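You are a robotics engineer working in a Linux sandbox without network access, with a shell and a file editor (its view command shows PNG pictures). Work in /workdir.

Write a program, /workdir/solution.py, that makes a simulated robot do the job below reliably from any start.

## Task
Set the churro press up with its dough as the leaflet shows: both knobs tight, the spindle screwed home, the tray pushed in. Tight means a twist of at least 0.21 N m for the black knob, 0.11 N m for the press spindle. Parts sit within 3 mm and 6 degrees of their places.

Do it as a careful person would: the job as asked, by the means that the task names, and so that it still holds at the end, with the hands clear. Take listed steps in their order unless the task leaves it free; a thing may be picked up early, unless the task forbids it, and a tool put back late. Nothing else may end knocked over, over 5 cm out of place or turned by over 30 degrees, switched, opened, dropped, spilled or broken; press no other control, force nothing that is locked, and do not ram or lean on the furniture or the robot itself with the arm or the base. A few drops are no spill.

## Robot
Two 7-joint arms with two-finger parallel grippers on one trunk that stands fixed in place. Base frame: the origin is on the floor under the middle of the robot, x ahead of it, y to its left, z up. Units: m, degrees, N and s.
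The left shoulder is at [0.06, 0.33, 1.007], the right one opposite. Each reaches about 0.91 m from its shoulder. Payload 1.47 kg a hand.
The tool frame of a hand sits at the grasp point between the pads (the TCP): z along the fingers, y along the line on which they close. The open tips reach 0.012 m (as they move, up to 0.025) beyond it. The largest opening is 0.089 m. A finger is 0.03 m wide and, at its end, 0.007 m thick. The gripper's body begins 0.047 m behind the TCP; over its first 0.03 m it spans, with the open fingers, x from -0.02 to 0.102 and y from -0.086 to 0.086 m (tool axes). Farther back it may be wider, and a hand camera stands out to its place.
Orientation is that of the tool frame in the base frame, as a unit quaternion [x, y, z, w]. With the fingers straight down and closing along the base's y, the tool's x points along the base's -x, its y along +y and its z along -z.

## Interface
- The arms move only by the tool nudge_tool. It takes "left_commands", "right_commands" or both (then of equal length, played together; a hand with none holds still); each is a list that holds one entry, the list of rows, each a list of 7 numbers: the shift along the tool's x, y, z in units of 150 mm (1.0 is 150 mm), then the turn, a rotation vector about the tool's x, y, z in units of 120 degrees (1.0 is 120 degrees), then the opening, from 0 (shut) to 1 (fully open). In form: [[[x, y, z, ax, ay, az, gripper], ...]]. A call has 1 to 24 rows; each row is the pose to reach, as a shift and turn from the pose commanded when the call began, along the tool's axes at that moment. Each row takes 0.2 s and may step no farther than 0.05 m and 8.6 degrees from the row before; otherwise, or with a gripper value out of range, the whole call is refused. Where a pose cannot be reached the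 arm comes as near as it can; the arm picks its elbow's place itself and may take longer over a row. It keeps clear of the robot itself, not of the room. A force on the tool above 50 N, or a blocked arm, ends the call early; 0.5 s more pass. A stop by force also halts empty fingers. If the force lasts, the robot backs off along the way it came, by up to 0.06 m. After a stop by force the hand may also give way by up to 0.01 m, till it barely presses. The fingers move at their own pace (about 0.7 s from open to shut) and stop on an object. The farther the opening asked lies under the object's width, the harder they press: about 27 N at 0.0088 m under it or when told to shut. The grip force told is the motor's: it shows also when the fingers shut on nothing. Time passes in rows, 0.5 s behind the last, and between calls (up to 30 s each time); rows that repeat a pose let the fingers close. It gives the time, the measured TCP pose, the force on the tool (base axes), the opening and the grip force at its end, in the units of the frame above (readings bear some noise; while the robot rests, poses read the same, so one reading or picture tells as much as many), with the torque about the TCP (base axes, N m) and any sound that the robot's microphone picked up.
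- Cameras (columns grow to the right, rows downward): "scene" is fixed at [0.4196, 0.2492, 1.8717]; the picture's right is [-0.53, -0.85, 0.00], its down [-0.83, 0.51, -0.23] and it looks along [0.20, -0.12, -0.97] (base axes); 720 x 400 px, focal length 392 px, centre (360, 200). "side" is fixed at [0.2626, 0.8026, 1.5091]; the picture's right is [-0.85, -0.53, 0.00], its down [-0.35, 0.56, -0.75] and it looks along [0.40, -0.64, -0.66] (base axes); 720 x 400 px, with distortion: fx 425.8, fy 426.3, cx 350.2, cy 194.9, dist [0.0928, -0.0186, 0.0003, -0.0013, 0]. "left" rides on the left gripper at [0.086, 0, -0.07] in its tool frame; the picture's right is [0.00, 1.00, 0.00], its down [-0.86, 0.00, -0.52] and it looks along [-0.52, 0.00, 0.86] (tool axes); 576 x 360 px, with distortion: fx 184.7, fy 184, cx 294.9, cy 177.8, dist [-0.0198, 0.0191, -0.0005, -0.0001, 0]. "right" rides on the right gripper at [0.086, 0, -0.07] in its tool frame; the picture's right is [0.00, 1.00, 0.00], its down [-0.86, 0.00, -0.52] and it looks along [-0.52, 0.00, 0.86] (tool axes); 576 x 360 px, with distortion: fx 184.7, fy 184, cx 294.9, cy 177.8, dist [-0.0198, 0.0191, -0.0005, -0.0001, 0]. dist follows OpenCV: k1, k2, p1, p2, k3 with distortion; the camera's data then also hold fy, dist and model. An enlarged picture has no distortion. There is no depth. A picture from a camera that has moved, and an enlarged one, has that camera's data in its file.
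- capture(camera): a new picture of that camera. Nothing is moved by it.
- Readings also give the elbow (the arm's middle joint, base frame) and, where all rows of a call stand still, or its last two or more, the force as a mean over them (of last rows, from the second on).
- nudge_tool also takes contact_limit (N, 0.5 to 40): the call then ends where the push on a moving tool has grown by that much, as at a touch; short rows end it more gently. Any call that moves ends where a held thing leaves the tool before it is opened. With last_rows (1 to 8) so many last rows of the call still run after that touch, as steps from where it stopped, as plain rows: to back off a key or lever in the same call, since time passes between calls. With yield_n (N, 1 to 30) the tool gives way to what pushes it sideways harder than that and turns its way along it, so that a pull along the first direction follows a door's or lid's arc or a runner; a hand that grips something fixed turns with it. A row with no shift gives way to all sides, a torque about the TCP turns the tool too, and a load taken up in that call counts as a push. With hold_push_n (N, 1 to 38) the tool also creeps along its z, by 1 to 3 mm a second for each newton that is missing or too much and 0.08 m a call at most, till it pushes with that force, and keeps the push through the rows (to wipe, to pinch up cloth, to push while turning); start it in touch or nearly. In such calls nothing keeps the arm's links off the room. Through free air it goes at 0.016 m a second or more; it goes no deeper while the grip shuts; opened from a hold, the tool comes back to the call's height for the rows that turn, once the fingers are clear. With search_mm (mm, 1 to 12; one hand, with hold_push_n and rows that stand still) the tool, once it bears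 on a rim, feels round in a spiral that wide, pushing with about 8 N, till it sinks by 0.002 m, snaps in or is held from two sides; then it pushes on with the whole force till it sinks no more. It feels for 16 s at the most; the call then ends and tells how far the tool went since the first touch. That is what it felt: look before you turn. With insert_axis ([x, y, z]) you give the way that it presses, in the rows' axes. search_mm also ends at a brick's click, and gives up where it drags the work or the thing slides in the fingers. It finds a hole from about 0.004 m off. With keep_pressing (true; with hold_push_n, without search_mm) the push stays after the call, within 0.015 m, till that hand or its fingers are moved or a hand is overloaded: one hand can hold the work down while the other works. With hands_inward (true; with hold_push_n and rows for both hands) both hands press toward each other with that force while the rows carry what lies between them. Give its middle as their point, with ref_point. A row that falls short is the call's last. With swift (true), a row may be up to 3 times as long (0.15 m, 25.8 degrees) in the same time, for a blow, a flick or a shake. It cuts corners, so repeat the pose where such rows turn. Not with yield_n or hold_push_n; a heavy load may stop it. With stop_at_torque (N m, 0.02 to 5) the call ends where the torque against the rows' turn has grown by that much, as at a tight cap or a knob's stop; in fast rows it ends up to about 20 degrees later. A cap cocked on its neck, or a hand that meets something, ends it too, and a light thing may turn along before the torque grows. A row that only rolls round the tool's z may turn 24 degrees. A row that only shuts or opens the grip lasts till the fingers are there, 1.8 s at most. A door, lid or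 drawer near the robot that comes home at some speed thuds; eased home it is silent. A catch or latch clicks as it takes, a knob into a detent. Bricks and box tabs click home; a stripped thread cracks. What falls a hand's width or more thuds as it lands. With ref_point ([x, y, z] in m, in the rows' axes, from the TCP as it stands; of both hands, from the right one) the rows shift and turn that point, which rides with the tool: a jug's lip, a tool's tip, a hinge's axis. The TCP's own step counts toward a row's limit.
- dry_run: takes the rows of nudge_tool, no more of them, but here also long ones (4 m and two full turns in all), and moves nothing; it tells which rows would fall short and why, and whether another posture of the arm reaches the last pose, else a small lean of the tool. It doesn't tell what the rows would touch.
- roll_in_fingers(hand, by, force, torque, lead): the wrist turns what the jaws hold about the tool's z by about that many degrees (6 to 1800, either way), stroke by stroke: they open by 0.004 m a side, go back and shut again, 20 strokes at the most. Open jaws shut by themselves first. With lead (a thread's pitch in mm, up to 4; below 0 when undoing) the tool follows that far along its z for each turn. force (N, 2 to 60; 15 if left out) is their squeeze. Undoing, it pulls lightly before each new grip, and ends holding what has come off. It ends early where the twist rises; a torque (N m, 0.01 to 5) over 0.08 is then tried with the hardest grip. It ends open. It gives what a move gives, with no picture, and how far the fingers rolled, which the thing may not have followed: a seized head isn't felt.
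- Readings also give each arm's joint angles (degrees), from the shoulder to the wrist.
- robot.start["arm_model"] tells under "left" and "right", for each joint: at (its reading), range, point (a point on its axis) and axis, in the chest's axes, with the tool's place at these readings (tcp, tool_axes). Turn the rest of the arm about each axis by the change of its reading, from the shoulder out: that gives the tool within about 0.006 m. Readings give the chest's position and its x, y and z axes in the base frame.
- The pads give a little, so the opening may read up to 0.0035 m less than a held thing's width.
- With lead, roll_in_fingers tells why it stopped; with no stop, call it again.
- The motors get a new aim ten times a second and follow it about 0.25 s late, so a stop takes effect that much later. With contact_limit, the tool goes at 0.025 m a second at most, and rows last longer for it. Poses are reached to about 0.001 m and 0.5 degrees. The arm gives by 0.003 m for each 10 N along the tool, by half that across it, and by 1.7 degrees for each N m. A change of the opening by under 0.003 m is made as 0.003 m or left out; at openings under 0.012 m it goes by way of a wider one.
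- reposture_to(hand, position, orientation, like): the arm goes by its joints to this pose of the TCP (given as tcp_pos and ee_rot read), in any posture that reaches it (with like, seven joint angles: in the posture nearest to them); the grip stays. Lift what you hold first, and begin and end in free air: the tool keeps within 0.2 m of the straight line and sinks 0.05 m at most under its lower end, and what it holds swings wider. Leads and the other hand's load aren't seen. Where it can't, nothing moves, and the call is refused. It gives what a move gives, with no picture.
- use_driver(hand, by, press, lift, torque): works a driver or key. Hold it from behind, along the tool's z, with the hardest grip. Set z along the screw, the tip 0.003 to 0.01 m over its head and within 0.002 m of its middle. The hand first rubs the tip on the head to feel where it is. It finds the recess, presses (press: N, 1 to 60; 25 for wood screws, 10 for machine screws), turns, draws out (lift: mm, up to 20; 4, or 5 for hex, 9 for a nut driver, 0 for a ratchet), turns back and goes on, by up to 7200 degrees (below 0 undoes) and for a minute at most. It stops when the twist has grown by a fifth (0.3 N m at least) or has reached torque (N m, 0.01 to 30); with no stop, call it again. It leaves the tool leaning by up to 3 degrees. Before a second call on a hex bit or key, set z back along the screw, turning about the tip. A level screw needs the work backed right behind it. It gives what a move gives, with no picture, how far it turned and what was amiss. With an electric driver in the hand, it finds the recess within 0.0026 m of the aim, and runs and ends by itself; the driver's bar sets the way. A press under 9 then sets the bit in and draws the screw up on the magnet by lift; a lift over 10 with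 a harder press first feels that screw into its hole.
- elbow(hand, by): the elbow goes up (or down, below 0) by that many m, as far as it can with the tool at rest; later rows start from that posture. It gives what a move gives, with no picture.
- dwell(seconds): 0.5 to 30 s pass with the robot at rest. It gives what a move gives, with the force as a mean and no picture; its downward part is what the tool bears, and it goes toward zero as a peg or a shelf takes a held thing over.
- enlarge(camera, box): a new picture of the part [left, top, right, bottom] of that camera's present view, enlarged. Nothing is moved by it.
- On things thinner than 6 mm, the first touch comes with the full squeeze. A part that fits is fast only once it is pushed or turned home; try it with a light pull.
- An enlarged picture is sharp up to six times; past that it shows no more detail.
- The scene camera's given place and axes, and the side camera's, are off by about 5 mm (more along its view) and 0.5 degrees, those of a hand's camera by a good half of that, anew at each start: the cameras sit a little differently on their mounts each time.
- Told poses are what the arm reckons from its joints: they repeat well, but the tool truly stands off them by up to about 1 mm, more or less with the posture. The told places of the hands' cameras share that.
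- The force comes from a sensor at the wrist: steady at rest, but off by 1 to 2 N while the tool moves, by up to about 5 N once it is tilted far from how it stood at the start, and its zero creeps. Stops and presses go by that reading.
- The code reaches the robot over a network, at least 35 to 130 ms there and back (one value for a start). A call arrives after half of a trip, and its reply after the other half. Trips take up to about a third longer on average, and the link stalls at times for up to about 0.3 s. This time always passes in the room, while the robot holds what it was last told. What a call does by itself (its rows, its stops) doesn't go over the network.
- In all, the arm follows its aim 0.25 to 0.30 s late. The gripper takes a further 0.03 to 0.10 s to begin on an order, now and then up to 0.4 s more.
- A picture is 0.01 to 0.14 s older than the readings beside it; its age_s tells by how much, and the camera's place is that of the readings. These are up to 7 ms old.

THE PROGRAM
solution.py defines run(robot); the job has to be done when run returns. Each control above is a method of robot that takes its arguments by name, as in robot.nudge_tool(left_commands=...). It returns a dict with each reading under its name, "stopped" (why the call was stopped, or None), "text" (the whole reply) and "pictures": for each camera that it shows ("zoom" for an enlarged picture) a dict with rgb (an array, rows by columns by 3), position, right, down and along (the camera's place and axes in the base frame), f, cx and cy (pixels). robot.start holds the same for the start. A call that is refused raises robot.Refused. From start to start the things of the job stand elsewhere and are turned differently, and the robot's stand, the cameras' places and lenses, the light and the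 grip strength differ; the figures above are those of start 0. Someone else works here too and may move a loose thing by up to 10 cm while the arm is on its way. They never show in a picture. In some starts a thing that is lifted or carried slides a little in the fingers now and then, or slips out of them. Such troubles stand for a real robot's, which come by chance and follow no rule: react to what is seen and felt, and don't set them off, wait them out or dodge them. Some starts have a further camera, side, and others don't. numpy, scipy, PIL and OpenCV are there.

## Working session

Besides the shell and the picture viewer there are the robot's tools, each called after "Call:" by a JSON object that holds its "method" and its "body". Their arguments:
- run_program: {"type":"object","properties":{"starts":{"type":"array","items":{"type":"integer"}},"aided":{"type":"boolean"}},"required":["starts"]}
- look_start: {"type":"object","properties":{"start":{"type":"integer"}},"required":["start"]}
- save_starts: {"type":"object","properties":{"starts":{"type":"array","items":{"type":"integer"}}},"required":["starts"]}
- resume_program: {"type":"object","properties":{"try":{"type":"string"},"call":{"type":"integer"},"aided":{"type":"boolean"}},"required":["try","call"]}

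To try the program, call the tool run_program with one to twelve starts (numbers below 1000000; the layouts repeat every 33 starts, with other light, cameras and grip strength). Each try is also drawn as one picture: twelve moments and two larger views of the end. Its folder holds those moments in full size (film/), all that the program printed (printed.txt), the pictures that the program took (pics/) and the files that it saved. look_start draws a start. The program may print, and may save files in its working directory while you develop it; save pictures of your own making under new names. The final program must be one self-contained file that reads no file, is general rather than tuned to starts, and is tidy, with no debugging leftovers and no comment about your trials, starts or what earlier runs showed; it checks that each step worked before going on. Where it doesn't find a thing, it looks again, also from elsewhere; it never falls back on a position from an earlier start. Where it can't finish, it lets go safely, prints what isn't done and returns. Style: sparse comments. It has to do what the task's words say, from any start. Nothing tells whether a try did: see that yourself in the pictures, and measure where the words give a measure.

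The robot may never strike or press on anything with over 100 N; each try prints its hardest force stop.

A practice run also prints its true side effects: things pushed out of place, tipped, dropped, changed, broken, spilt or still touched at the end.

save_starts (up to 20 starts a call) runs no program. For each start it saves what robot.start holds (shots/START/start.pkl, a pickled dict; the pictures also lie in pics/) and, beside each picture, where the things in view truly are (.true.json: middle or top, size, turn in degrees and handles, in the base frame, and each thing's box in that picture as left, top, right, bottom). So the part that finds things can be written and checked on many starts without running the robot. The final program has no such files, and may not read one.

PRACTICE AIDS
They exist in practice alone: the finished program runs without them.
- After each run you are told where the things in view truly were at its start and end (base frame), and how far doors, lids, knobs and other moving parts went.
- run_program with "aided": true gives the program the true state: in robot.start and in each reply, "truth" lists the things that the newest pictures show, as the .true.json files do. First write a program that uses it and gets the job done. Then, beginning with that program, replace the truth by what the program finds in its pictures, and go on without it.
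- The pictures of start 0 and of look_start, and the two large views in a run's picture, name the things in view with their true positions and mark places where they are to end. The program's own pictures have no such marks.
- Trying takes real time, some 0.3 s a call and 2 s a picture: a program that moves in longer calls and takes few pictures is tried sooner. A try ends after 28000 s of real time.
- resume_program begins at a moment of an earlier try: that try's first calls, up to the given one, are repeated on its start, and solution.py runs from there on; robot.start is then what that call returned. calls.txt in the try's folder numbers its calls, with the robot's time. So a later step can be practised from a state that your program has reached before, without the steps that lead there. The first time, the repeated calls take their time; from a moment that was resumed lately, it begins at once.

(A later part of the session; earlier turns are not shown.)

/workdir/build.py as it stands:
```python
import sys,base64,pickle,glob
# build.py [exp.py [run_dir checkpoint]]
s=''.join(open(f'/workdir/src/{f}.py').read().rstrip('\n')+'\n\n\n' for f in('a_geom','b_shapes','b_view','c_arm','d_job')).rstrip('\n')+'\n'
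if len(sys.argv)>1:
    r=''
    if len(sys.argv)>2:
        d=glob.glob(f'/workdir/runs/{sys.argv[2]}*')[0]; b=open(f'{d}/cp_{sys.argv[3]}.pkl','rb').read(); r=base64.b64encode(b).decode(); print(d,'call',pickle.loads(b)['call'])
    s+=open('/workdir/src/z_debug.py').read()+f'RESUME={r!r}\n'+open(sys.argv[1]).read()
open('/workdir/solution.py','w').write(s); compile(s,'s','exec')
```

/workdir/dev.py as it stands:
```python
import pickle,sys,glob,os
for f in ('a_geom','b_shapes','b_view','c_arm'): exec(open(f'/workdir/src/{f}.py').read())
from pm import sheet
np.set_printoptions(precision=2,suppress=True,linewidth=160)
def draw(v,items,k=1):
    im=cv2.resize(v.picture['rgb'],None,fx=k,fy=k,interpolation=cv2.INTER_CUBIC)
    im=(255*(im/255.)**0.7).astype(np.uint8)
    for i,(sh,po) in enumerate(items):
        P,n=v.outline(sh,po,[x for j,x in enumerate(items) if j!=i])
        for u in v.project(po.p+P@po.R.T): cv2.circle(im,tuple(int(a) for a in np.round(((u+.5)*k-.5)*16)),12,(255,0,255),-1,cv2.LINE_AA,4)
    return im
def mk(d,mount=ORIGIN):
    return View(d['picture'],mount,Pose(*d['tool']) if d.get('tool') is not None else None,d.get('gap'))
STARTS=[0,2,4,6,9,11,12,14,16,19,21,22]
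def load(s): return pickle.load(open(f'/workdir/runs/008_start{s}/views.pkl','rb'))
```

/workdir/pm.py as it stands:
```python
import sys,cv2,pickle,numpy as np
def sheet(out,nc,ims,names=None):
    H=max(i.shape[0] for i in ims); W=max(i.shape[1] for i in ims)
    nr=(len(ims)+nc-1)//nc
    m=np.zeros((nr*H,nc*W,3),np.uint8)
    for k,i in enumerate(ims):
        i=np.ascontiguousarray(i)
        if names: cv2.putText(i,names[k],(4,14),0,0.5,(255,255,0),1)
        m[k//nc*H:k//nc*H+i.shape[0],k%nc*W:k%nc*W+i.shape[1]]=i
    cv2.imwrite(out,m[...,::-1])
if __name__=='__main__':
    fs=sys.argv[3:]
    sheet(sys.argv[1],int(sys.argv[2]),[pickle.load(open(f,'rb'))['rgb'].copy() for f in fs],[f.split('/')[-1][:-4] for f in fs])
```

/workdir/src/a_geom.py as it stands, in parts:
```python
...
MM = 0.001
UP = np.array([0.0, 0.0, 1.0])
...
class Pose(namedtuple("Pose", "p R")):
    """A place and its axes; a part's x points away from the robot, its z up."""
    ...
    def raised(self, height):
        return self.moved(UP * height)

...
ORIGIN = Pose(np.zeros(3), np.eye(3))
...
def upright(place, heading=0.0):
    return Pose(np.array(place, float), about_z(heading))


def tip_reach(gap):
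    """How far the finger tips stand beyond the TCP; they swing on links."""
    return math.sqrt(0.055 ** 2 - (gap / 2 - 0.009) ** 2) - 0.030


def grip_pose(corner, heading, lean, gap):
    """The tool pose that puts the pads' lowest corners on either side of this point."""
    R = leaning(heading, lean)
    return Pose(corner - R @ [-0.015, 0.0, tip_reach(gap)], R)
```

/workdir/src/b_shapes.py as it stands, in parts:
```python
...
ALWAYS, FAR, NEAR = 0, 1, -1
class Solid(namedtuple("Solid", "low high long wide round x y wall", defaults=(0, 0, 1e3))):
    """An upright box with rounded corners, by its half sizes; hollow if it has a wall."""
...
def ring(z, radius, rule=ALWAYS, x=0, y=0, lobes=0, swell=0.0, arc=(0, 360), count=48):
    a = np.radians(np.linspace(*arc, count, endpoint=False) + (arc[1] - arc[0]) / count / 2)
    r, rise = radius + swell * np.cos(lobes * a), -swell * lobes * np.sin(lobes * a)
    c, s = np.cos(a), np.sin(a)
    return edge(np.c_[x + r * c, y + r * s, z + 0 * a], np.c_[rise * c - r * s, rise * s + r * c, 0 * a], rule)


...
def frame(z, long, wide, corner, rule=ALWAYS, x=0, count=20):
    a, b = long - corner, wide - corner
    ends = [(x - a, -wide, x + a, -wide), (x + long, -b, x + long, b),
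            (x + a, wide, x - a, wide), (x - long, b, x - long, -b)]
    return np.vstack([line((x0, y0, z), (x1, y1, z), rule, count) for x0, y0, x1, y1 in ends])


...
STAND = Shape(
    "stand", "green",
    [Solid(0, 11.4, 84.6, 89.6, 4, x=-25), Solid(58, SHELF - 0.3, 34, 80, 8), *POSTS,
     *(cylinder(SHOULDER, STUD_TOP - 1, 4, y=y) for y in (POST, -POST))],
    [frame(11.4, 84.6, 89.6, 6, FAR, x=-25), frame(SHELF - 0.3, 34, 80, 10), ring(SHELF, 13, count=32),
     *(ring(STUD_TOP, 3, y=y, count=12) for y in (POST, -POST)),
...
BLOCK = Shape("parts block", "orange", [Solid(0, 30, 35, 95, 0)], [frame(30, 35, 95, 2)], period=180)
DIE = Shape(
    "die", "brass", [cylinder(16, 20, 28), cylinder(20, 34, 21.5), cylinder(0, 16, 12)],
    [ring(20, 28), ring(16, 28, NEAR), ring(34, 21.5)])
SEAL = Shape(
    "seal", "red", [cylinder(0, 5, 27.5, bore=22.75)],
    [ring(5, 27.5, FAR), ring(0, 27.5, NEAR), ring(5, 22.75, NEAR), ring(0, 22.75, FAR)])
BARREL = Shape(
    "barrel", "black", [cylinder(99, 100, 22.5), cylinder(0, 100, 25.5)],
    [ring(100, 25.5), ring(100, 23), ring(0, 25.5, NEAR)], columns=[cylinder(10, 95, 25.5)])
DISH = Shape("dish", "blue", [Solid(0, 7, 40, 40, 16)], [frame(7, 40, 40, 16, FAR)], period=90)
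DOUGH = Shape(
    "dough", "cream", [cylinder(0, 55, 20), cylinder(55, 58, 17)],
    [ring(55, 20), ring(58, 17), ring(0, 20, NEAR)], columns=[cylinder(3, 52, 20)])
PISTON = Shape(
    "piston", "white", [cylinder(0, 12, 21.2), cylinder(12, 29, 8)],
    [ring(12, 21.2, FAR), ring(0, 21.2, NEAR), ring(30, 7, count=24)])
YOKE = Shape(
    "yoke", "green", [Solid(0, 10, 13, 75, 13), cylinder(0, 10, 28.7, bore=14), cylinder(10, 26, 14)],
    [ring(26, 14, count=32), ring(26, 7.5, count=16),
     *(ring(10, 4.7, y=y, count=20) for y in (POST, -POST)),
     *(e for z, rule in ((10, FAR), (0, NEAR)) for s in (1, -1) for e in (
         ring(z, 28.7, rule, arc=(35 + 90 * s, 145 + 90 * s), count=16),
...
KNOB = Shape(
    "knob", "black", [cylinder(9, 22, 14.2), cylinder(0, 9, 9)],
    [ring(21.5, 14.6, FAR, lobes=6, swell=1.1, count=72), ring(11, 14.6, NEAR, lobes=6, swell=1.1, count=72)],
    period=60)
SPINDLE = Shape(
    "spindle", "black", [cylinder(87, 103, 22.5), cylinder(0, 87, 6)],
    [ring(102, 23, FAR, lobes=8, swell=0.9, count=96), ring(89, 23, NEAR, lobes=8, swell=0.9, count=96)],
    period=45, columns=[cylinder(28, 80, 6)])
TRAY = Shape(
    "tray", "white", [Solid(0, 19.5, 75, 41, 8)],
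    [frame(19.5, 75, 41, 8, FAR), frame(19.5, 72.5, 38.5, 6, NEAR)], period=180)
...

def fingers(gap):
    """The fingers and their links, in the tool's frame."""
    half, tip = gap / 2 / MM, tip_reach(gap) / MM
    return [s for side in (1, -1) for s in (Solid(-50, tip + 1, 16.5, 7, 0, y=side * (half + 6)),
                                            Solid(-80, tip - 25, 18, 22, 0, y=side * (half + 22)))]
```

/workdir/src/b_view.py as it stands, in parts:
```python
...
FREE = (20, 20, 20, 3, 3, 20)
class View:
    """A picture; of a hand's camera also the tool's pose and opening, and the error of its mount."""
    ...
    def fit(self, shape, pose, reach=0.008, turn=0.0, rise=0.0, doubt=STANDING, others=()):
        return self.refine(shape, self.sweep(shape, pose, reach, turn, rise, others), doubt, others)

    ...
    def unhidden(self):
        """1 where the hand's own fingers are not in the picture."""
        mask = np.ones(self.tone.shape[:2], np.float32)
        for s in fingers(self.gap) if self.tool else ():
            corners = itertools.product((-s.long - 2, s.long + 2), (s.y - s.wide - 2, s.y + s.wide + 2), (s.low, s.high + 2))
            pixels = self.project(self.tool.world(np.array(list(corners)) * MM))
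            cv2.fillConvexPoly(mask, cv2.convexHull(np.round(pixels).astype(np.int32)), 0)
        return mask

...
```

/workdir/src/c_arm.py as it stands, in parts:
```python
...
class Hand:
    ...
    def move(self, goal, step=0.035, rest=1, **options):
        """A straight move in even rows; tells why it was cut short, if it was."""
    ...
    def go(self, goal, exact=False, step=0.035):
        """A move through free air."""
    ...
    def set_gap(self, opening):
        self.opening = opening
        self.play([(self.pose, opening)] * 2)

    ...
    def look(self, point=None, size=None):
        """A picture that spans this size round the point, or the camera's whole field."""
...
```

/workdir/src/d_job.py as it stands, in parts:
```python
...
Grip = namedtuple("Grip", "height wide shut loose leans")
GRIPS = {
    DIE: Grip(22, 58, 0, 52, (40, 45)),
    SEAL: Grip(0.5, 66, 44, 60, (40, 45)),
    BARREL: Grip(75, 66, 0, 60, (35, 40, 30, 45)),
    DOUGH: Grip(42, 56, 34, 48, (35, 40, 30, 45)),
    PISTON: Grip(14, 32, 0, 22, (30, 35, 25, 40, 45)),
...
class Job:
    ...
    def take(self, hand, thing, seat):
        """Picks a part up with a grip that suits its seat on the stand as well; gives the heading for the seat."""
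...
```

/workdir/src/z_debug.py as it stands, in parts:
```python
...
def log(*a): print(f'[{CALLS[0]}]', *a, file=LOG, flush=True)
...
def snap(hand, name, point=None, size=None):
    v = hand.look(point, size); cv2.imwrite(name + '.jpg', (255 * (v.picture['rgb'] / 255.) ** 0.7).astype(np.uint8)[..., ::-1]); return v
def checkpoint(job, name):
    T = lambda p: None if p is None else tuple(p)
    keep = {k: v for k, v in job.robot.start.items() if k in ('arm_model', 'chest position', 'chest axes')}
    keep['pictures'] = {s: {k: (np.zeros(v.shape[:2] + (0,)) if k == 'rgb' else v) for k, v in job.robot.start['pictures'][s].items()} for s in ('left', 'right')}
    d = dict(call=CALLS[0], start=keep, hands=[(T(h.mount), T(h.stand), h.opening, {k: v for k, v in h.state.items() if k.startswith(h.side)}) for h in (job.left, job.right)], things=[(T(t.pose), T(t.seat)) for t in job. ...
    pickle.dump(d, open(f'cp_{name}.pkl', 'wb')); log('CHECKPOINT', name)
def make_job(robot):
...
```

```bash
cd /workdir && cat runs/009_start0/log.txt | cut -c1-220; cat > fm.py <<'E'
import sys,glob,cv2
from pm import sheet
d=glob.glob(f'/workdir/runs/{sys.argv[1]}*')[0]; fs=[]
for p in sys.argv[3:]: fs+=sorted(glob.glob(f'{d}/{p}.jpg'))
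sheet('/tmp/m.png',int(sys.argv[2]),[cv2.imread(f)[...,::-1] for f in fs],[f.split('/')[-1][:-4] for f in fs])
E
python3 fm.py 009 3 'f01[3-9]*' 'f02*'
```

```text
[1] reposture_to r [ 469.8 -419.7 1059.9] F [ 0.   0.3 -0.5] M [-0.04, -0.02, -0.01] gap 88.7 0.1 q [ -4 -30  -9 138   1  48 -14]   
[2] reposture_to l [ 639.6  348.9 1010.1] F [0.8 0.5 0.2] M [-0.07, 0.11, -0.03] gap 88.7 0.1 q [ 10   0 -11 125   0  20   0]   
[4] nudge_tool l [ 695.2  131.7 1005. ] F [0.9 0.4 0.3] M [-0.05, 0.14, -0.05] gap 88.7 0.1 q [ 18  17  -1 102   0  31   0]   
[6] nudge_tool l [ 721.8  136.7 1008.6] F [-0.4  0.1  0.3] M [0.0, -0.04, 0.03] gap 88.7 0.0 q [  2  30  12  76  14  57 -51]   
[8] nudge_tool l [630.4 153.5 979.2] F [-0.5  0.2  0.6] M [-0.01, 0.01, 0.02] gap 88.7 0.1 q [-16  10  44 131  50 -16 -48]   
[10] nudge_tool l [668.5  93.7 997. ] F [ 1.4  0.4 -0.1] M [-0.05, 0.14, 0.02] gap 88.7 0.0 q [ 80  33 -63 102  -2  35  53]   
[11] FIT f001_stand match 0.89 [730.21 118.45 743.16] h0.8 t0.4 d [-0.64 -3.1   3.16]
[11] FIT f002_stand match 0.91 [728.04 118.58 743.04] h0.8 t0.5 d [-2.81 -2.97  3.04]
[11] FIT f003_stand match 0.91 [728.44 118.62 743.27] h0.6 t0.4 d [-2.41 -2.93  3.27]
[11] FIT f004_stand match 0.82 [731.33 119.34 743.07] h0.8 t0.3 d [ 0.48 -2.2   3.07]
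[11] FIT f005_stand match 0.89 [729.96 121.52 739.85] h0.9 t0.0 d [0.21 0.01 0.05]
[11] FIT f006_stand match 0.91 [729.62 121.35 739.84] h0.8 t0.1 d [-0.13 -0.16  0.05]
[11] FIT f007_stand match 0.90 [729.41 121.25 739.76] h0.8 t0.1 d [-0.34 -0.26 -0.04]
[11] FIT f008_stand match 0.84 [729.65 121.71 739.65] h0.9 t0.1 d [-0.1   0.2  -0.15]
[11] FIT f009_stand match 0.89 [729.94 121.49 739.84] h0.9 t0.0 d [ 0.2  -0.    0.04]
[11] FIT f010_stand match 0.91 [729.57 121.34 739.84] h0.8 t0.1 d [-0.17 -0.15  0.04]
[11] FIT f011_stand match 0.91 [729.39 121.21 739.74] h0.8 t0.1 d [-0.35 -0.28 -0.06]
[11] FIT f012_stand match 0.84 [729.66 121.67 739.64] h0.9 t0.1 d [-0.08  0.17 -0.16]
[11] mount [-0.18  1.11  3.32] [-0.01 -0.41 -0.05] [729.74 121.49 739.8 ] h0.9 t0.0
[11] CHECKPOINT cal
[11] stand [730.85 121.55 740.  ] h0.8 t0.0
[11] parts block [677.26 352.98 740.  ] h-5.0 t0.0
[11] dish None
[11] die [681.51 403.16 754.  ] h-0.0 t0.0
[11] seal [687.1  543.72 740.  ] h-0.0 t0.0
[11] barrel None
[11] dough None
[11] piston [548.3  425.84 740.  ] h-0.0 t0.0
[11] yoke None
[11] knob None
[11] knob None
[11] spindle [673.01 302.93 744.  ] h-4.9 t0.0
[11] tray None
[12] reposture_to l [ 641.6  398.8 1010.5] F [0.5 0.1 0.1] M [-0.02, 0.04, 0.0] gap 88.7 0.0 q [  2   1  -9 124   0  20   0]   
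[14] nudge_tool l [675.1 405.8 906.7] F [0.7 0.3 0.3] M [-0.04, 0.09, -0.04] gap 58.0 0.1 q [-32  20  32 119  72  -1 -86]   
[15] nudge_tool l [674.4 406.6 835.2] F [0.2 0.5 0.4] M [-0.06, 0.05, -0.04] gap 58.0 0.2 q [ -26   30   24  109  120    0 -137]   
[16] FIT f013_die match 0.86 [681.07 405.05 753.06] h-0.0 t0.0 d [ 0.37 -0.31 -0.74]
[17] nudge_tool l [674.7 405.3 802.1] F [0.3 0.4 0.6] M [-0.05, 0.08, -0.03] gap 58.0 0.0 q [ -19   33   15  108  128    5 -144] {'contact_limit': 5}  
[18] FIT f014_die match 0.93 [680.96 405.51 752.99] h-0.0 t0.0 d [-0.11  0.46 -0.07]
[19] nudge_tool l [675.  405.7 802.5] F [-1.1  1.6  0.9] M [-0.04, 0.11, -0.06] gap 42.9 27.0 q [ -19   33   16  108  128    5 -143]   
[19] CHECKPOINT gripped
[19] heading 171.8218241547309 -1.1462190159709853
[20] FIT f015_die match 0.90 [680.9  403.98 753.01] h-8.2 t0.7 d [-0.06 -1.52  0.01]
[21] nudge_tool l [675.6 405.5 832.6] F [ 0.3  0.4 -2.7] M [-0.04, 0.05, -0.05] gap 42.9 27.0 q [ -26   30   24  108  119    0 -136]   
[22] FIT f016_die match 0.97 [680.87 403.53 783.46] h-8.3 t0.7 d [-0.57 -1.81  0.38]
[23] nudge_tool l [ 675.1  406.1 1022. ] F [ 0.6  0.6 -2.5] M [-0.06, 0.12, -0.06] gap 42.9 26.6 q [-23   5  16 120  39  14 -50]   
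[24] nudge_tool l [ 723.9  120.8 1013.9] F [ 0.4  0.5 -3. ] M [-0.08, 0.05, -0.06] gap 42.9 27.2 q [ 27  19 -10 103 -32  17  45]   
[25] FIT f017_stand match 0.91 [729.55 120.97 739.58] h0.9 t0.0 d [-0.19 -0.51 -0.22]
[26] FIT f018_die match 1.00 [729.79 119.55 965.35] h-1.3 t0.2 d [ 0.06 -1.78  0.97]
[27] nudge_tool l [ 724.1  122.3 1012.9] F [ 0.6  0.8 -2.6] M [-0.1, 0.09, -0.08] gap 42.9 27.4 q [ 28  19 -11 103 -33  16  46]   
[28] nudge_tool l [ 723.6  122.8 1012.4] F [ 0.6  0.6 -2.5] M [-0.08, 0.11, -0.07] gap 42.9 26.8 q [ 27  19 -10 103 -32  17  45]   
[29] nudge_tool l [ 723.4  121.9 1012.5] F [ 0.7  0.8 -2.7] M [-0.09, 0.11, -0.08] gap 42.9 27.0 q [ 27  19 -10 103 -32  17  45]   
[30] nudge_tool l [ 723.4  121.9 1011.6] F [ 0.7  0.6 -2. ] M [-0.07, 0.17, -0.07] gap 42.9 26.9 q [ 28  19 -11 104 -34  16  46]   
[31] nudge_tool l [723.2 122.5 867.6] F [ 0.6  0.5 -2.9] M [-0.07, 0.06, -0.06] gap 42.9 26.7 q [ 39  36 -29 106 -44  -3  66]   
[32] nudge_tool l [722.8 121.3 867. ] F [ 0.5  0.8 -3. ] M [-0.1, 0.05, -0.1] gap 42.9 26.7 q [ 40  36 -29 106 -44  -3  66]   
[33] nudge_tool l [724.  122.3 867.3] F [ 0.6  0.6 -2.9] M [-0.07, 0.07, -0.07] gap 42.9 26.8 q [ 39  36 -29 106 -44  -3  66]   
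[34] nudge_tool l [723.6 122.8 867.7] F [ 0.4  0.8 -2.6] M [-0.09, 0.08, -0.08] gap 42.9 26.9 q [ 39  36 -28 106 -44  -2  66]   
[35] FIT f019_stand match 0.78 [729.62 121.69 739.69] h0.9 t0.0 d [ 0.07  0.71 -0.11]
[36] FIT f020_die match 0.93 [729.23 122.38 819.41] h-1.1 t0.6 d [-0.18  0.48  0.27]
[37] nudge_tool l [724.2 122.2 861.7] F [ 0.3  0.7 -2.5] M [-0.1, 0.09, -0.08] gap 42.9 27.2 q [ 39  37 -29 106 -44  -3  66]   
[38] nudge_tool l [724.6 123.  863. ] F [ 0.5  0.6 -2.6] M [-0.06, 0.09, -0.06] gap 42.9 26.9 q [ 37  36 -26 105 -44  -2  65]   
[39] nudge_tool l [724.1 122.3 861.7] F [ 0.3  0.6 -2.6] M [-0.07, 0.07, -0.06] gap 42.9 26.8 q [ 39  37 -28 106 -44  -3  66]   
[40] nudge_tool l [724.1 122.5 861.7] F [ 0.5  0.8 -2.6] M [-0.1, 0.09, -0.08] gap 42.9 26.9 q [ 39  37 -28 106 -44  -3  66]   
[41] nudge_tool l [724.5 123.  842.4] F [ 0.7  0.2 -1.7] M [-0.01, 0.1, -0.01] gap 42.9 26.8 q [ 41  40 -31 105 -44  -6  68] {'contact_limit': 5} stopped in row 7 (left hand): the force on the tool changed by as much as 
[41] depth [0.42 0.4  0.3 ]
[42] nudge_tool l [724.5 123.1 842.4] F [0.8 0.4 0.5] M [-0.05, 0.13, -0.04] gap 52.5 0.1 q [ 41  40 -31 105 -44  -6  68]   
[43] nudge_tool l [724.6 122.8 883. ] F [0.7 0.4 0.4] M [-0.05, 0.1, -0.03] gap 52.5 0.1 q [ 37  34 -25 106 -43   0  63]   
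[44] FIT f021_stand match 0.94 [729.77 121.61 739.78] h0.9 t0.0 d [ 0.15 -0.08 -0.02]
[45] FIT f022_die match 0.97 [730.2  121.98 794.05] h0.9 t0.2 d [0.43 0.37 0.25]
[45] seat [ 0.44  0.37 54.25] h-0.0 t0.2
[45] CHECKPOINT die
```

View /tmp/m.png

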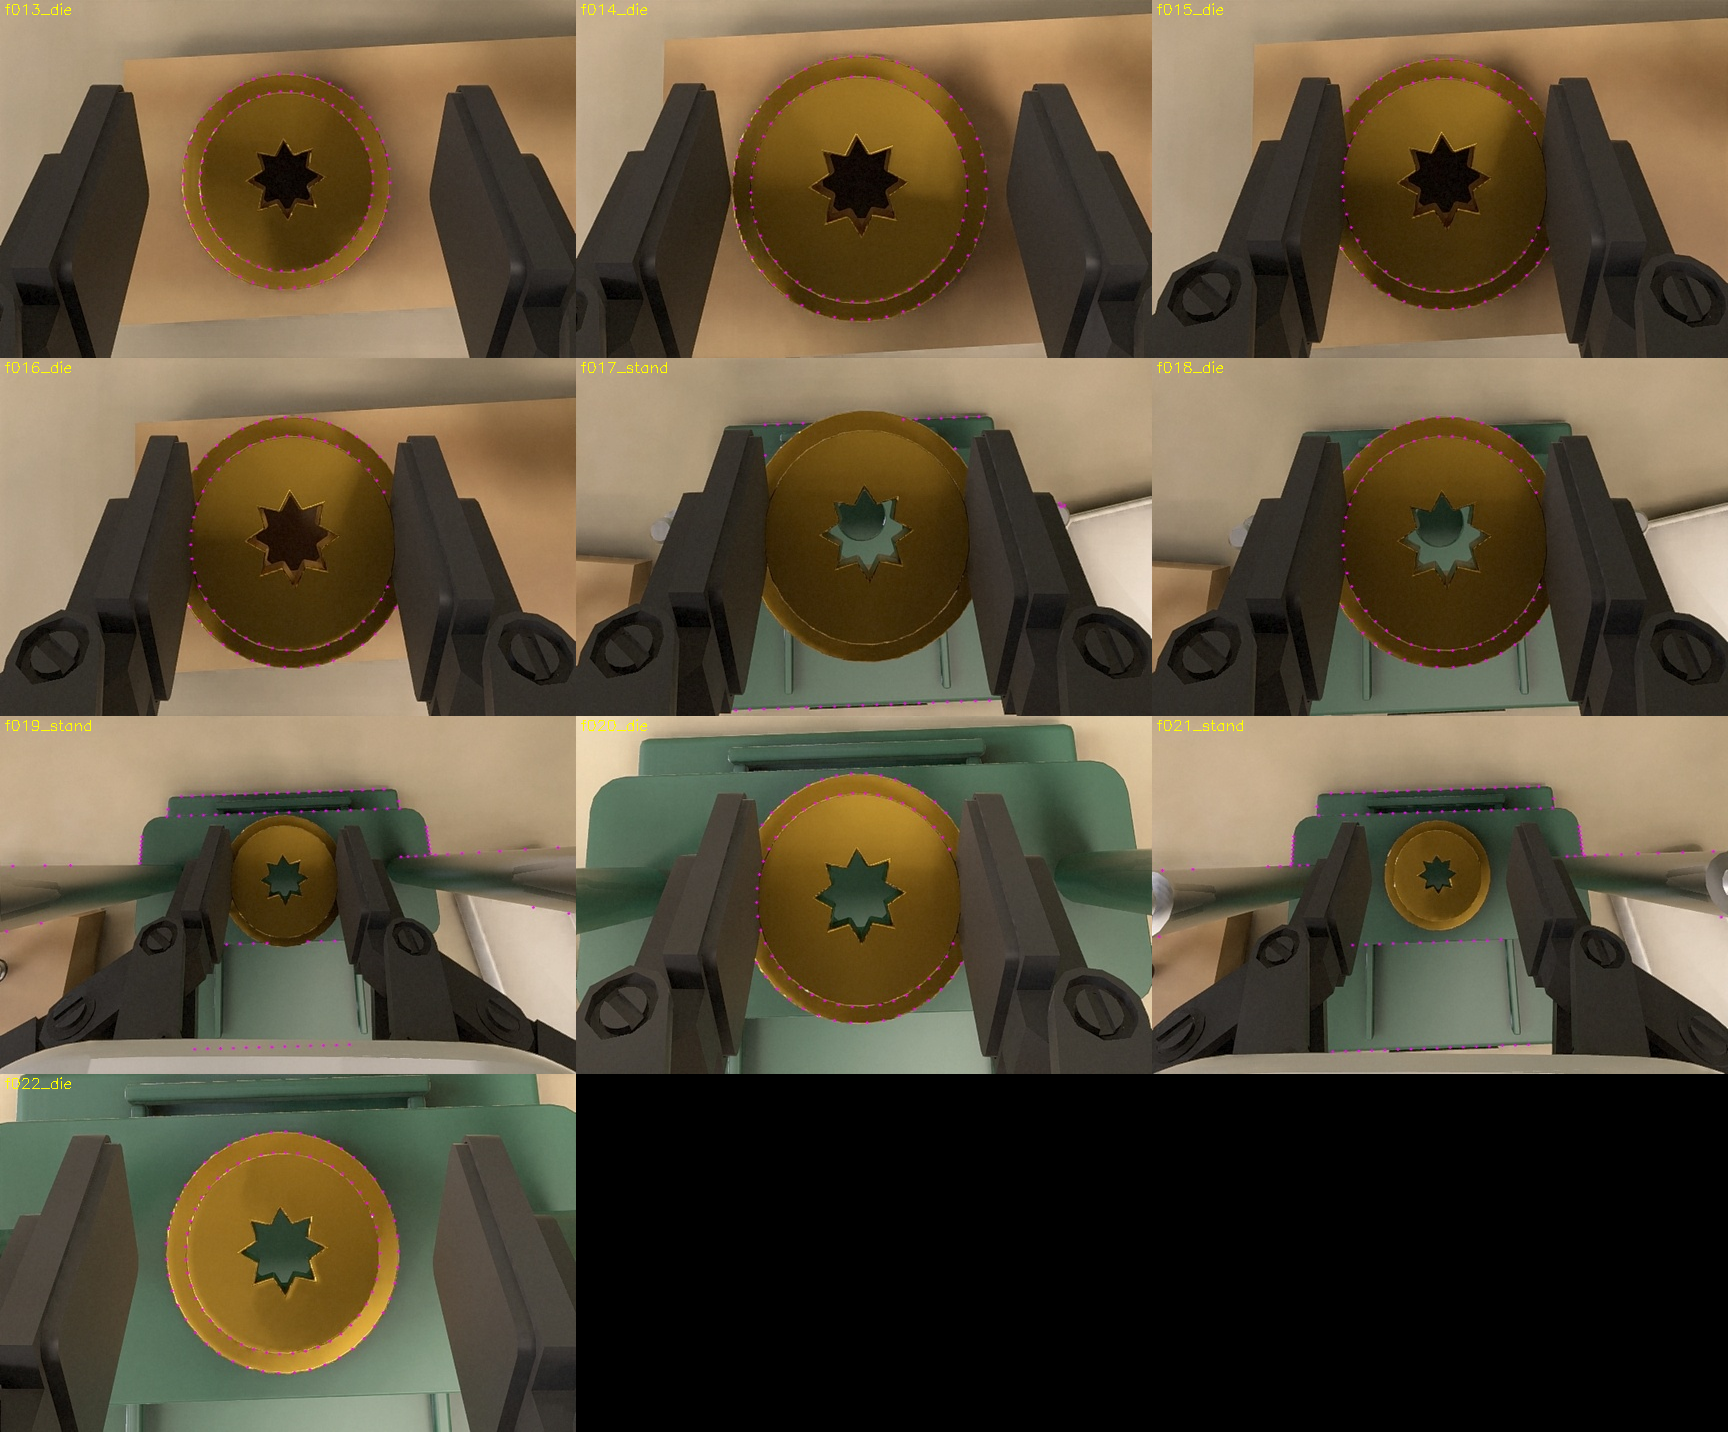

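```bash
cd /workdir && cat > e2.py <<'E'
def run(robot):
    job=make_job(robot); h=job.left
    try:
        seat=upright([0,0,0.074]); GRIPS[SEAL]=Grip(2,66,44,60,(35,))
        pose,final=job.take(h,job.seal,seat); checkpoint(job,'atseal')
        lean=35; hd=h.pose.heading+180
        for gap in (52,48,44,38):
            h.opening=0.06; g=grip_pose(pose.p,hd,lean,0.06)
            h.go(g.raised(0.003)); 
            h.move(g.raised(-0.004),step=0.002,contact_limit=4); log('touch',(h.pose.p-g.p)/MM)
            g=h.pose.raised(0.0003+(tip_reach(gap*MM)-tip_reach(0.06))*math.cos(math.radians(lean))); h.move(g)
            h.set_gap(gap*MM); snap(h,f's{gap}_a',pose.p,0.08)
            h.move(g.raised(0.012),step=0.004); snap(h,f's{gap}_b',pose.p+UP*0.012,0.08)
            h.move(g.raised(0.0005),step=0.004); h.set_gap(0.064)
            pose=h.look(pose.p,0.08).fit(SEAL,pose,0.008).pose
    except Exception: log(traceback.format_exc())
E
python3 build.py e2.py 009 die; tail -3 runs/009_start0/calls.txt
```

```text
/workdir/runs/009_start0 call 45
43 58.6 s nudge_tool
44 58.7 s enlarge
45 58.9 s enlarge
```

Call:
{"method": "resume_program", "body": {"try": "009_start0", "call": 45}}

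```text
start 0: the program ran to its end; ended at 110 s after 48 calls; force stops 0; side effects: none; picture: runs/010_start0/film.png
truly, at the start (base frame, m): press stand middle [0.705, 0.122, 0.84], turned -89.0 degrees; star die middle [0.681, 0.407, 0.771], turned -95.0 degrees; barrel seal middle [0.686, 0.546, 0.742], turned -106.0 degrees; press barrel middle [0.558, 0.255, 0.79], turned -105.0 degrees; chilled dough middle [0.648, -0.345, 0.773], turned -51.0 degrees; press piston middle [0.549, 0.428, 0.755], turned -65.0 degrees; press yoke middle [0.819, -0.208, 0.753], turned -113.0 degrees; catch tray middle [0.659, -0.055, 0.75], turned -79.0 degrees; black knob middle [0.576, -0.218, 0.751], turned -83.0 degrees; black knob middle [0.644, -0.191, 0.751], turned -83.0 degrees; press spindle middle [0.673, 0.307, 0.796], turned -95.0 degrees; dough dish middle [0.648, -0.345, 0.743], turned -51.0 degrees
truly, at the end (base frame, m): press stand middle [0.705, 0.122, 0.84], turned -89.0 degrees; star die middle [0.731, 0.123, 0.811], turned -88.0 degrees; barrel seal middle [0.689, 0.544, 0.742], turned -105.0 degrees; press barrel middle [0.558, 0.255, 0.79], turned -105.0 degrees; chilled dough middle [0.648, -0.345, 0.773], turned -51.0 degrees; press piston middle [0.549, 0.428, 0.755], turned -65.0 degrees; press yoke middle [0.819, -0.208, 0.753], turned -113.0 degrees; catch tray middle [0.659, -0.055, 0.75], turned -79.0 degrees; black knob middle [0.576, -0.218, 0.751], turned -83.0 degrees; black knob middle [0.644, -0.191, 0.751], turned -83.0 degrees; press spindle middle [0.673, 0.306, 0.796], turned -95.0 degrees; parts block middle [0.677, 0.356, 0.755], turned -95.0 degrees; leaflet middle [0.983, 0.381, 0.873], turned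 -88.0 degrees; dough dish middle [0.648, -0.345, 0.743], turned -51.0 degrees
```

```bash
cd /workdir && cat runs/010_start0/log.txt | cut -c1-190; python3 fm.py 010 3 'f002*' 's52*' 's48*' 's44*' 's38*'
```

```text
[46] nudge_tool l [724.2 123.1 984.5] F [0.2 0.8 0.3] M [-0.11, 0.04, -0.07] gap 52.5 0.0 q [ 28  22 -12 104 -35  14  48]   
[47] reposture_to l [ 648.1  532.1 1010.2] F [1.1 0.8 0.1] M [-0.11, 0.11, -0.04] gap 52.5 0.0 q [-12   7  -7 116   2  22  -1]   
[49] nudge_tool l [687.4 545.  903.9] F [0.8 0.2 0.2] M [-0.04, 0.1, 0.0] gap 66.4 0.0 q [-15  24  -4 112   7   9  -5]   
[50] nudge_tool l [686.9 546.1 789.3] F [1.  0.5 0.4] M [-0.09, 0.15, -0.02] gap 66.4 0.1 q [-18  38   0 112   8  -5  -7]   
[51] FIT f001_seal match 0.76 [686.04 544.8  739.78] h-0.0 t0.0 d [-0.   -0.47 -0.02]
[52] nudge_tool l [687.2 544.7 767.1] F [1.1 0.5 0.4] M [-0.09, 0.15, -0.01] gap 66.4 0.0 q [-18  41   1 111   8  -8  -7] {'contact_limit': 5}  
[53] FIT f002_seal match 0.76 [685.74 544.89 740.13] h-0.0 t0.0 d [-0.31  0.09  0.35]
[53] CHECKPOINT atseal
[54] nudge_tool l [685.7 545.3 768.3] F [1.3 0.3 0.2] M [-0.06, 0.15, 0.02] gap 60.3 0.1 q [-18  41   1 112   8  -8  -7]   
[55] nudge_tool l [686.5 544.8 765.3] F [1.4 0.8 0.6] M [-0.12, 0.14, -0.02] gap 60.3 0.4 q [-18  41   0 111   8  -8  -7] {'contact_limit': 4} stopped in row 5 (left hand): the force on the 
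[55] touch [ 0.44 -0.2  -0.5 ]
[56] nudge_tool l [686.3 544.7 766.6] F [1.2 0.8 0. ] M [-0.1, 0.14, -0.04] gap 60.3 0.0 q [-18  41   0 111   8  -8  -7]   
[57] nudge_tool l [686.4 544.7 766.8] F [1.1 0.6 0.6] M [-0.11, 0.12, -0.04] gap 52.8 0.8 q [-18  41   0 111   8  -8  -7]   
[59] nudge_tool l [686.3 545.1 779.1] F [1.  0.4 0. ] M [-0.08, 0.11, -0.01] gap 52.5 0.0 q [-18  39   0 112   8  -6  -7]   
[61] nudge_tool l [686.3 545.  766.7] F [1.1 0.5 0. ] M [-0.07, 0.12, -0.01] gap 52.5 0.2 q [-18  41   0 111   8  -7  -7]   
[62] nudge_tool l [686.3 545.  766.7] F [ 0.9  0.5 -0.1] M [-0.07, 0.1, -0.02] gap 63.5 0.0 q [-18  41   0 111   8  -7  -7]   
[63] FIT f003_seal match 0.73 [686.4  543.68 740.12] h-0.0 t0.0 d [ 0.67 -1.2  -0.01]
[64] nudge_tool l [686.8 543.5 769.4] F [1.1 0.6 0.3] M [-0.1, 0.14, -0.02] gap 59.7 0.1 q [-18  41   1 112   8  -8  -7]   
[65] nudge_tool l [687.3 544.3 765.5] F [1.  0.4 0.9] M [-0.04, 0.16, 0.01] gap 59.7 0.1 q [-18  41   1 111   8  -8  -7] {'contact_limit': 4} stopped in row 4 (left hand): the force on the t
[65] touch [ 0.58  0.51 -0.29]
[66] nudge_tool l [687.5 544.1 768. ] F [1.  0.8 0.6] M [-0.12, 0.16, -0.04] gap 59.7 0.0 q [-17  41   0 111   8  -7  -7]   
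[67] nudge_tool l [687.6 543.6 767.4] F [1.1 0.5 1.2] M [-0.14, 0.12, -0.03] gap 48.1 0.7 q [-18  41   0 111   8  -7  -7]   
[69] nudge_tool l [686.7 545.  779.4] F [1.2 0.7 0. ] M [-0.11, 0.13, -0.03] gap 47.6 0.0 q [-18  39   1 112   8  -7  -7]   
[71] nudge_tool l [687.8 544.5 771.8] F [-1.9  0.   5.4] M [0.03, 0.27, 0.06] gap 48.1 1.8 q [-18  40   0 112   8  -8  -7]   
[72] nudge_tool l [687.9 544.2 772. ] F [1.3 0.4 0.4] M [-0.07, 0.18, 0.01] gap 63.5 0.1 q [-18  40   0 112   8  -8  -7]   
[73] FIT f004_seal match 0.76 [686.48 545.84 740.06] h-0.0 t0.0 d [ 0.08  2.15 -0.05]
[74] nudge_tool l [686.5 545.  765.7] F [ 1.3 -0.4  1.9] M [-0.06, 0.16, -0.01] gap 59.7 0.1 q [-19  41   2 111   7  -8  -7]   
[75] nudge_tool l [686.2 546.3 765.6] F [ 0.9 -0.2  1.6] M [-0.05, 0.16, 0.01] gap 59.7 0.0 q [-19  41   2 111   7  -8  -7] {'contact_limit': 4} stopped in row 4 (left hand): the force on th
[75] touch [-0.6   0.35 -0.13]
[76] nudge_tool l [685.9 546.3 767.7] F [1.3 0.3 0.4] M [-0.07, 0.18, 0.0] gap 59.7 0.1 q [-20  41   2 112   7  -8  -7]   
[77] nudge_tool l [686.  546.2 768. ] F [1.1 0.5 0.8] M [-0.07, 0.11, -0.02] gap 44.1 0.8 q [-20  41   2 112   7  -8  -7]   
[79] nudge_tool l [686.5 546.7 779.8] F [1.  0.5 0.3] M [-0.08, 0.12, -0.01] gap 43.5 0.1 q [-19  39   1 112   7  -6  -7]   
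[81] nudge_tool l [686.8 546.7 772.1] F [-2.  -1.1  5.8] M [0.0, 0.23, 0.06] gap 44.1 0.8 q [-19  40   1 112   8  -7  -7]   
[82] nudge_tool l [686.6 547.1 772.3] F [0.7 0.2 0.2] M [-0.06, 0.08, 0.0] gap 63.5 0.1 q [-19  40   1 112   8  -7  -7]   
[83] FIT f005_seal match 0.75 [687.43 544.82 740.  ] h-0.0 t0.0 d [ 0.95 -1.02 -0.07]
[84] nudge_tool l [687.5 544.3 765.5] F [1.3 0.8 2.6] M [-0.07, 0.15, 0.0] gap 59.7 0.7 q [-18  41   1 111   8  -8  -7]   
[85] nudge_tool l [687.5 543.9 765.5] F [0.5 0.4 1.9] M [-0.08, 0.14, 0.02] gap 59.7 0.2 q [-18  41   0 111   8  -7  -7] {'contact_limit': 4} stopped in row 3 (left hand): the force on the t
[85] touch [-0.24 -1.03 -0.16]
[86] nudge_tool l [687.9 544.5 768.6] F [0.6 0.4 0.1] M [-0.07, 0.06, -0.01] gap 59.7 0.0 q [-18  41   0 111   8  -6  -7]   
[87] nudge_tool l [687.9 544.4 768.7] F [0.8 0.4 0.8] M [-0.08, 0.12, -0.01] gap 38.0 1.4 q [-18  41   0 111   8  -6  -7]   
[89] nudge_tool l [687.4 543.4 780.4] F [1.  0.5 0.3] M [-0.09, 0.14, -0.02] gap 38.0 1.1 q [-17  39   0 112   8  -5  -7]   
[91] nudge_tool l [687.9 544.4 768.9] F [0.9 0.5 0.5] M [-0.07, 0.08, -0.01] gap 38.0 1.3 q [-18  41   0 111   8  -6  -7]   
[92] nudge_tool l [688.1 544.1 767.9] F [0.9 0.4 0.2] M [-0.08, 0.09, -0.02] gap 64.1 0.1 q [-18  41   1 111   8  -7  -7]   
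[93] FIT f006_seal match 0.80 [688.44 542.93 739.74] h-0.0 t0.0 d [ 1.01 -1.9  -0.25]
```

View /tmp/m.png

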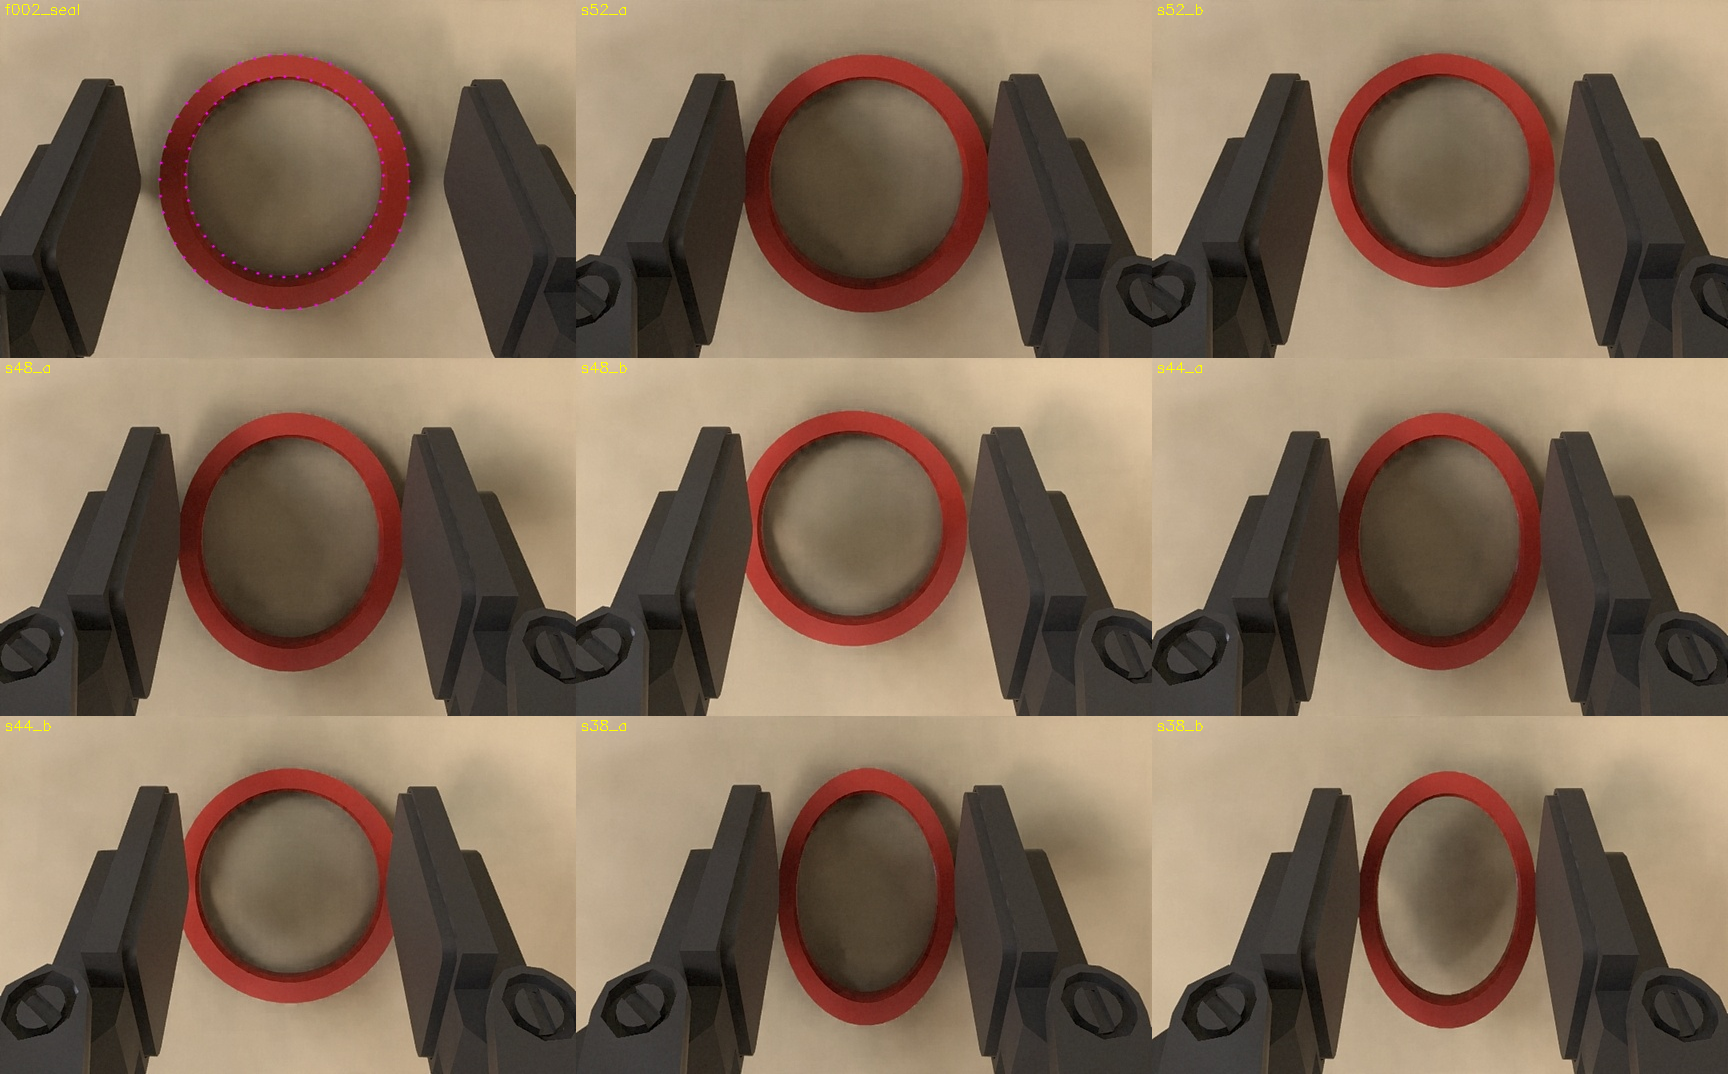

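```bash
cd /workdir && python3 - <<'E'
s=open('src/b_shapes.py').read()
s=s.replace("ring(102, 23, FAR, lobes=8, swell=0.9, count=96), ring(89, 23, NEAR, lobes=8, swell=0.9, count=96)","ring(102, 23, FAR, lobes=8, swell=-0.9, count=96), ring(89, 23, NEAR, lobes=8, swell=-0.9, count=96)")
s=s.replace("22.75","22.5")
i=s.index("def fingers(gap):")
s=s[:i]+'''def fingers(gap):
    """The gripper as its camera sees it, in the tool's frame."""
    half, tip = gap / 2 / MM, tip_reach(gap) / MM
    parts = [(tip - 40, tip + 1, 16.5, 5, half + 4), (tip - 62, tip - 12, 15, 7, half + 9), (-90, tip - 50, 16, 22, half + 16)]
    return [Solid(-120, -48, 27, 55, 0)] + [Solid(*size, 0, y=side * y) for side in (1, -1) for *size, y in parts]
'''
open('src/b_shapes.py','w').write(s)
s=open('src/b_view.py').read()
s=s.replace("(s.low, s.high + 2))","(max(s.low, -60), s.high + 2))")
open('src/b_view.py','w').write(s)
E
cat >> dev.py <<'E'
SHAPES={s.name:s for s in(STAND,BLOCK,DIE,SEAL,BARREL,DISH,DOUGH,PISTON,YOKE,KNOB,SPINDLE,TRAY)}
def rec(run,name):
    f=glob.glob(f'/workdir/runs/{run}*/{name}*.pkl')[0]; d=pickle.load(open(f,'rb'))
    v=View(d['picture'],ORIGIN,d['tool'] and Pose(*d['tool']),d['gap']); v.eye=Pose(*d['eye'])
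    v.pose,v.was,v.args,v.others=Pose(*d['pose']),Pose(*d['fit']),d['args'],[(SHAPES[a],Pose(*b)) for a,b in d['others']]
    v.shape=[s for n,s in SHAPES.items() if n.split()[-1]==f[:-4].split('_')[-1]][0]
    return v
def fp(P): return f'{P.p / MM} h{P.heading:.1f} t{P.tilt:.1f}'
E
cat > /tmp/s7.py <<'E'
import sys,time; sys.path.insert(0,'/workdir')
from dev import *
ims=[]
for n in('f019','f021','f001','f013'):
    v=rec('009',n); im=draw(v,[(v.shape,v.was)]+v.others); im[...,2]=np.where(v.unhidden>0,im[...,2],np.minimum(255,im[...,2]+90.)); ims.append(im)
sheet('/tmp/m.png',2,ims)
for n in('f001','f002','f003'):
    v=rec('010',n); f=v.fit(SEAL,v.pose,0.004,doubt=FREE); print(fp(f.pose),f.match)
E
python3 /tmp/s7.py
```

```text
[686.03 544.8  739.76] h0.0 t0.5 0.8125
[685.77 544.9  740.2 ] h-0.0 t0.4 0.8958333333333334
[686.46 543.71 740.1 ] h-0.0 t0.5 0.9270833333333334
```

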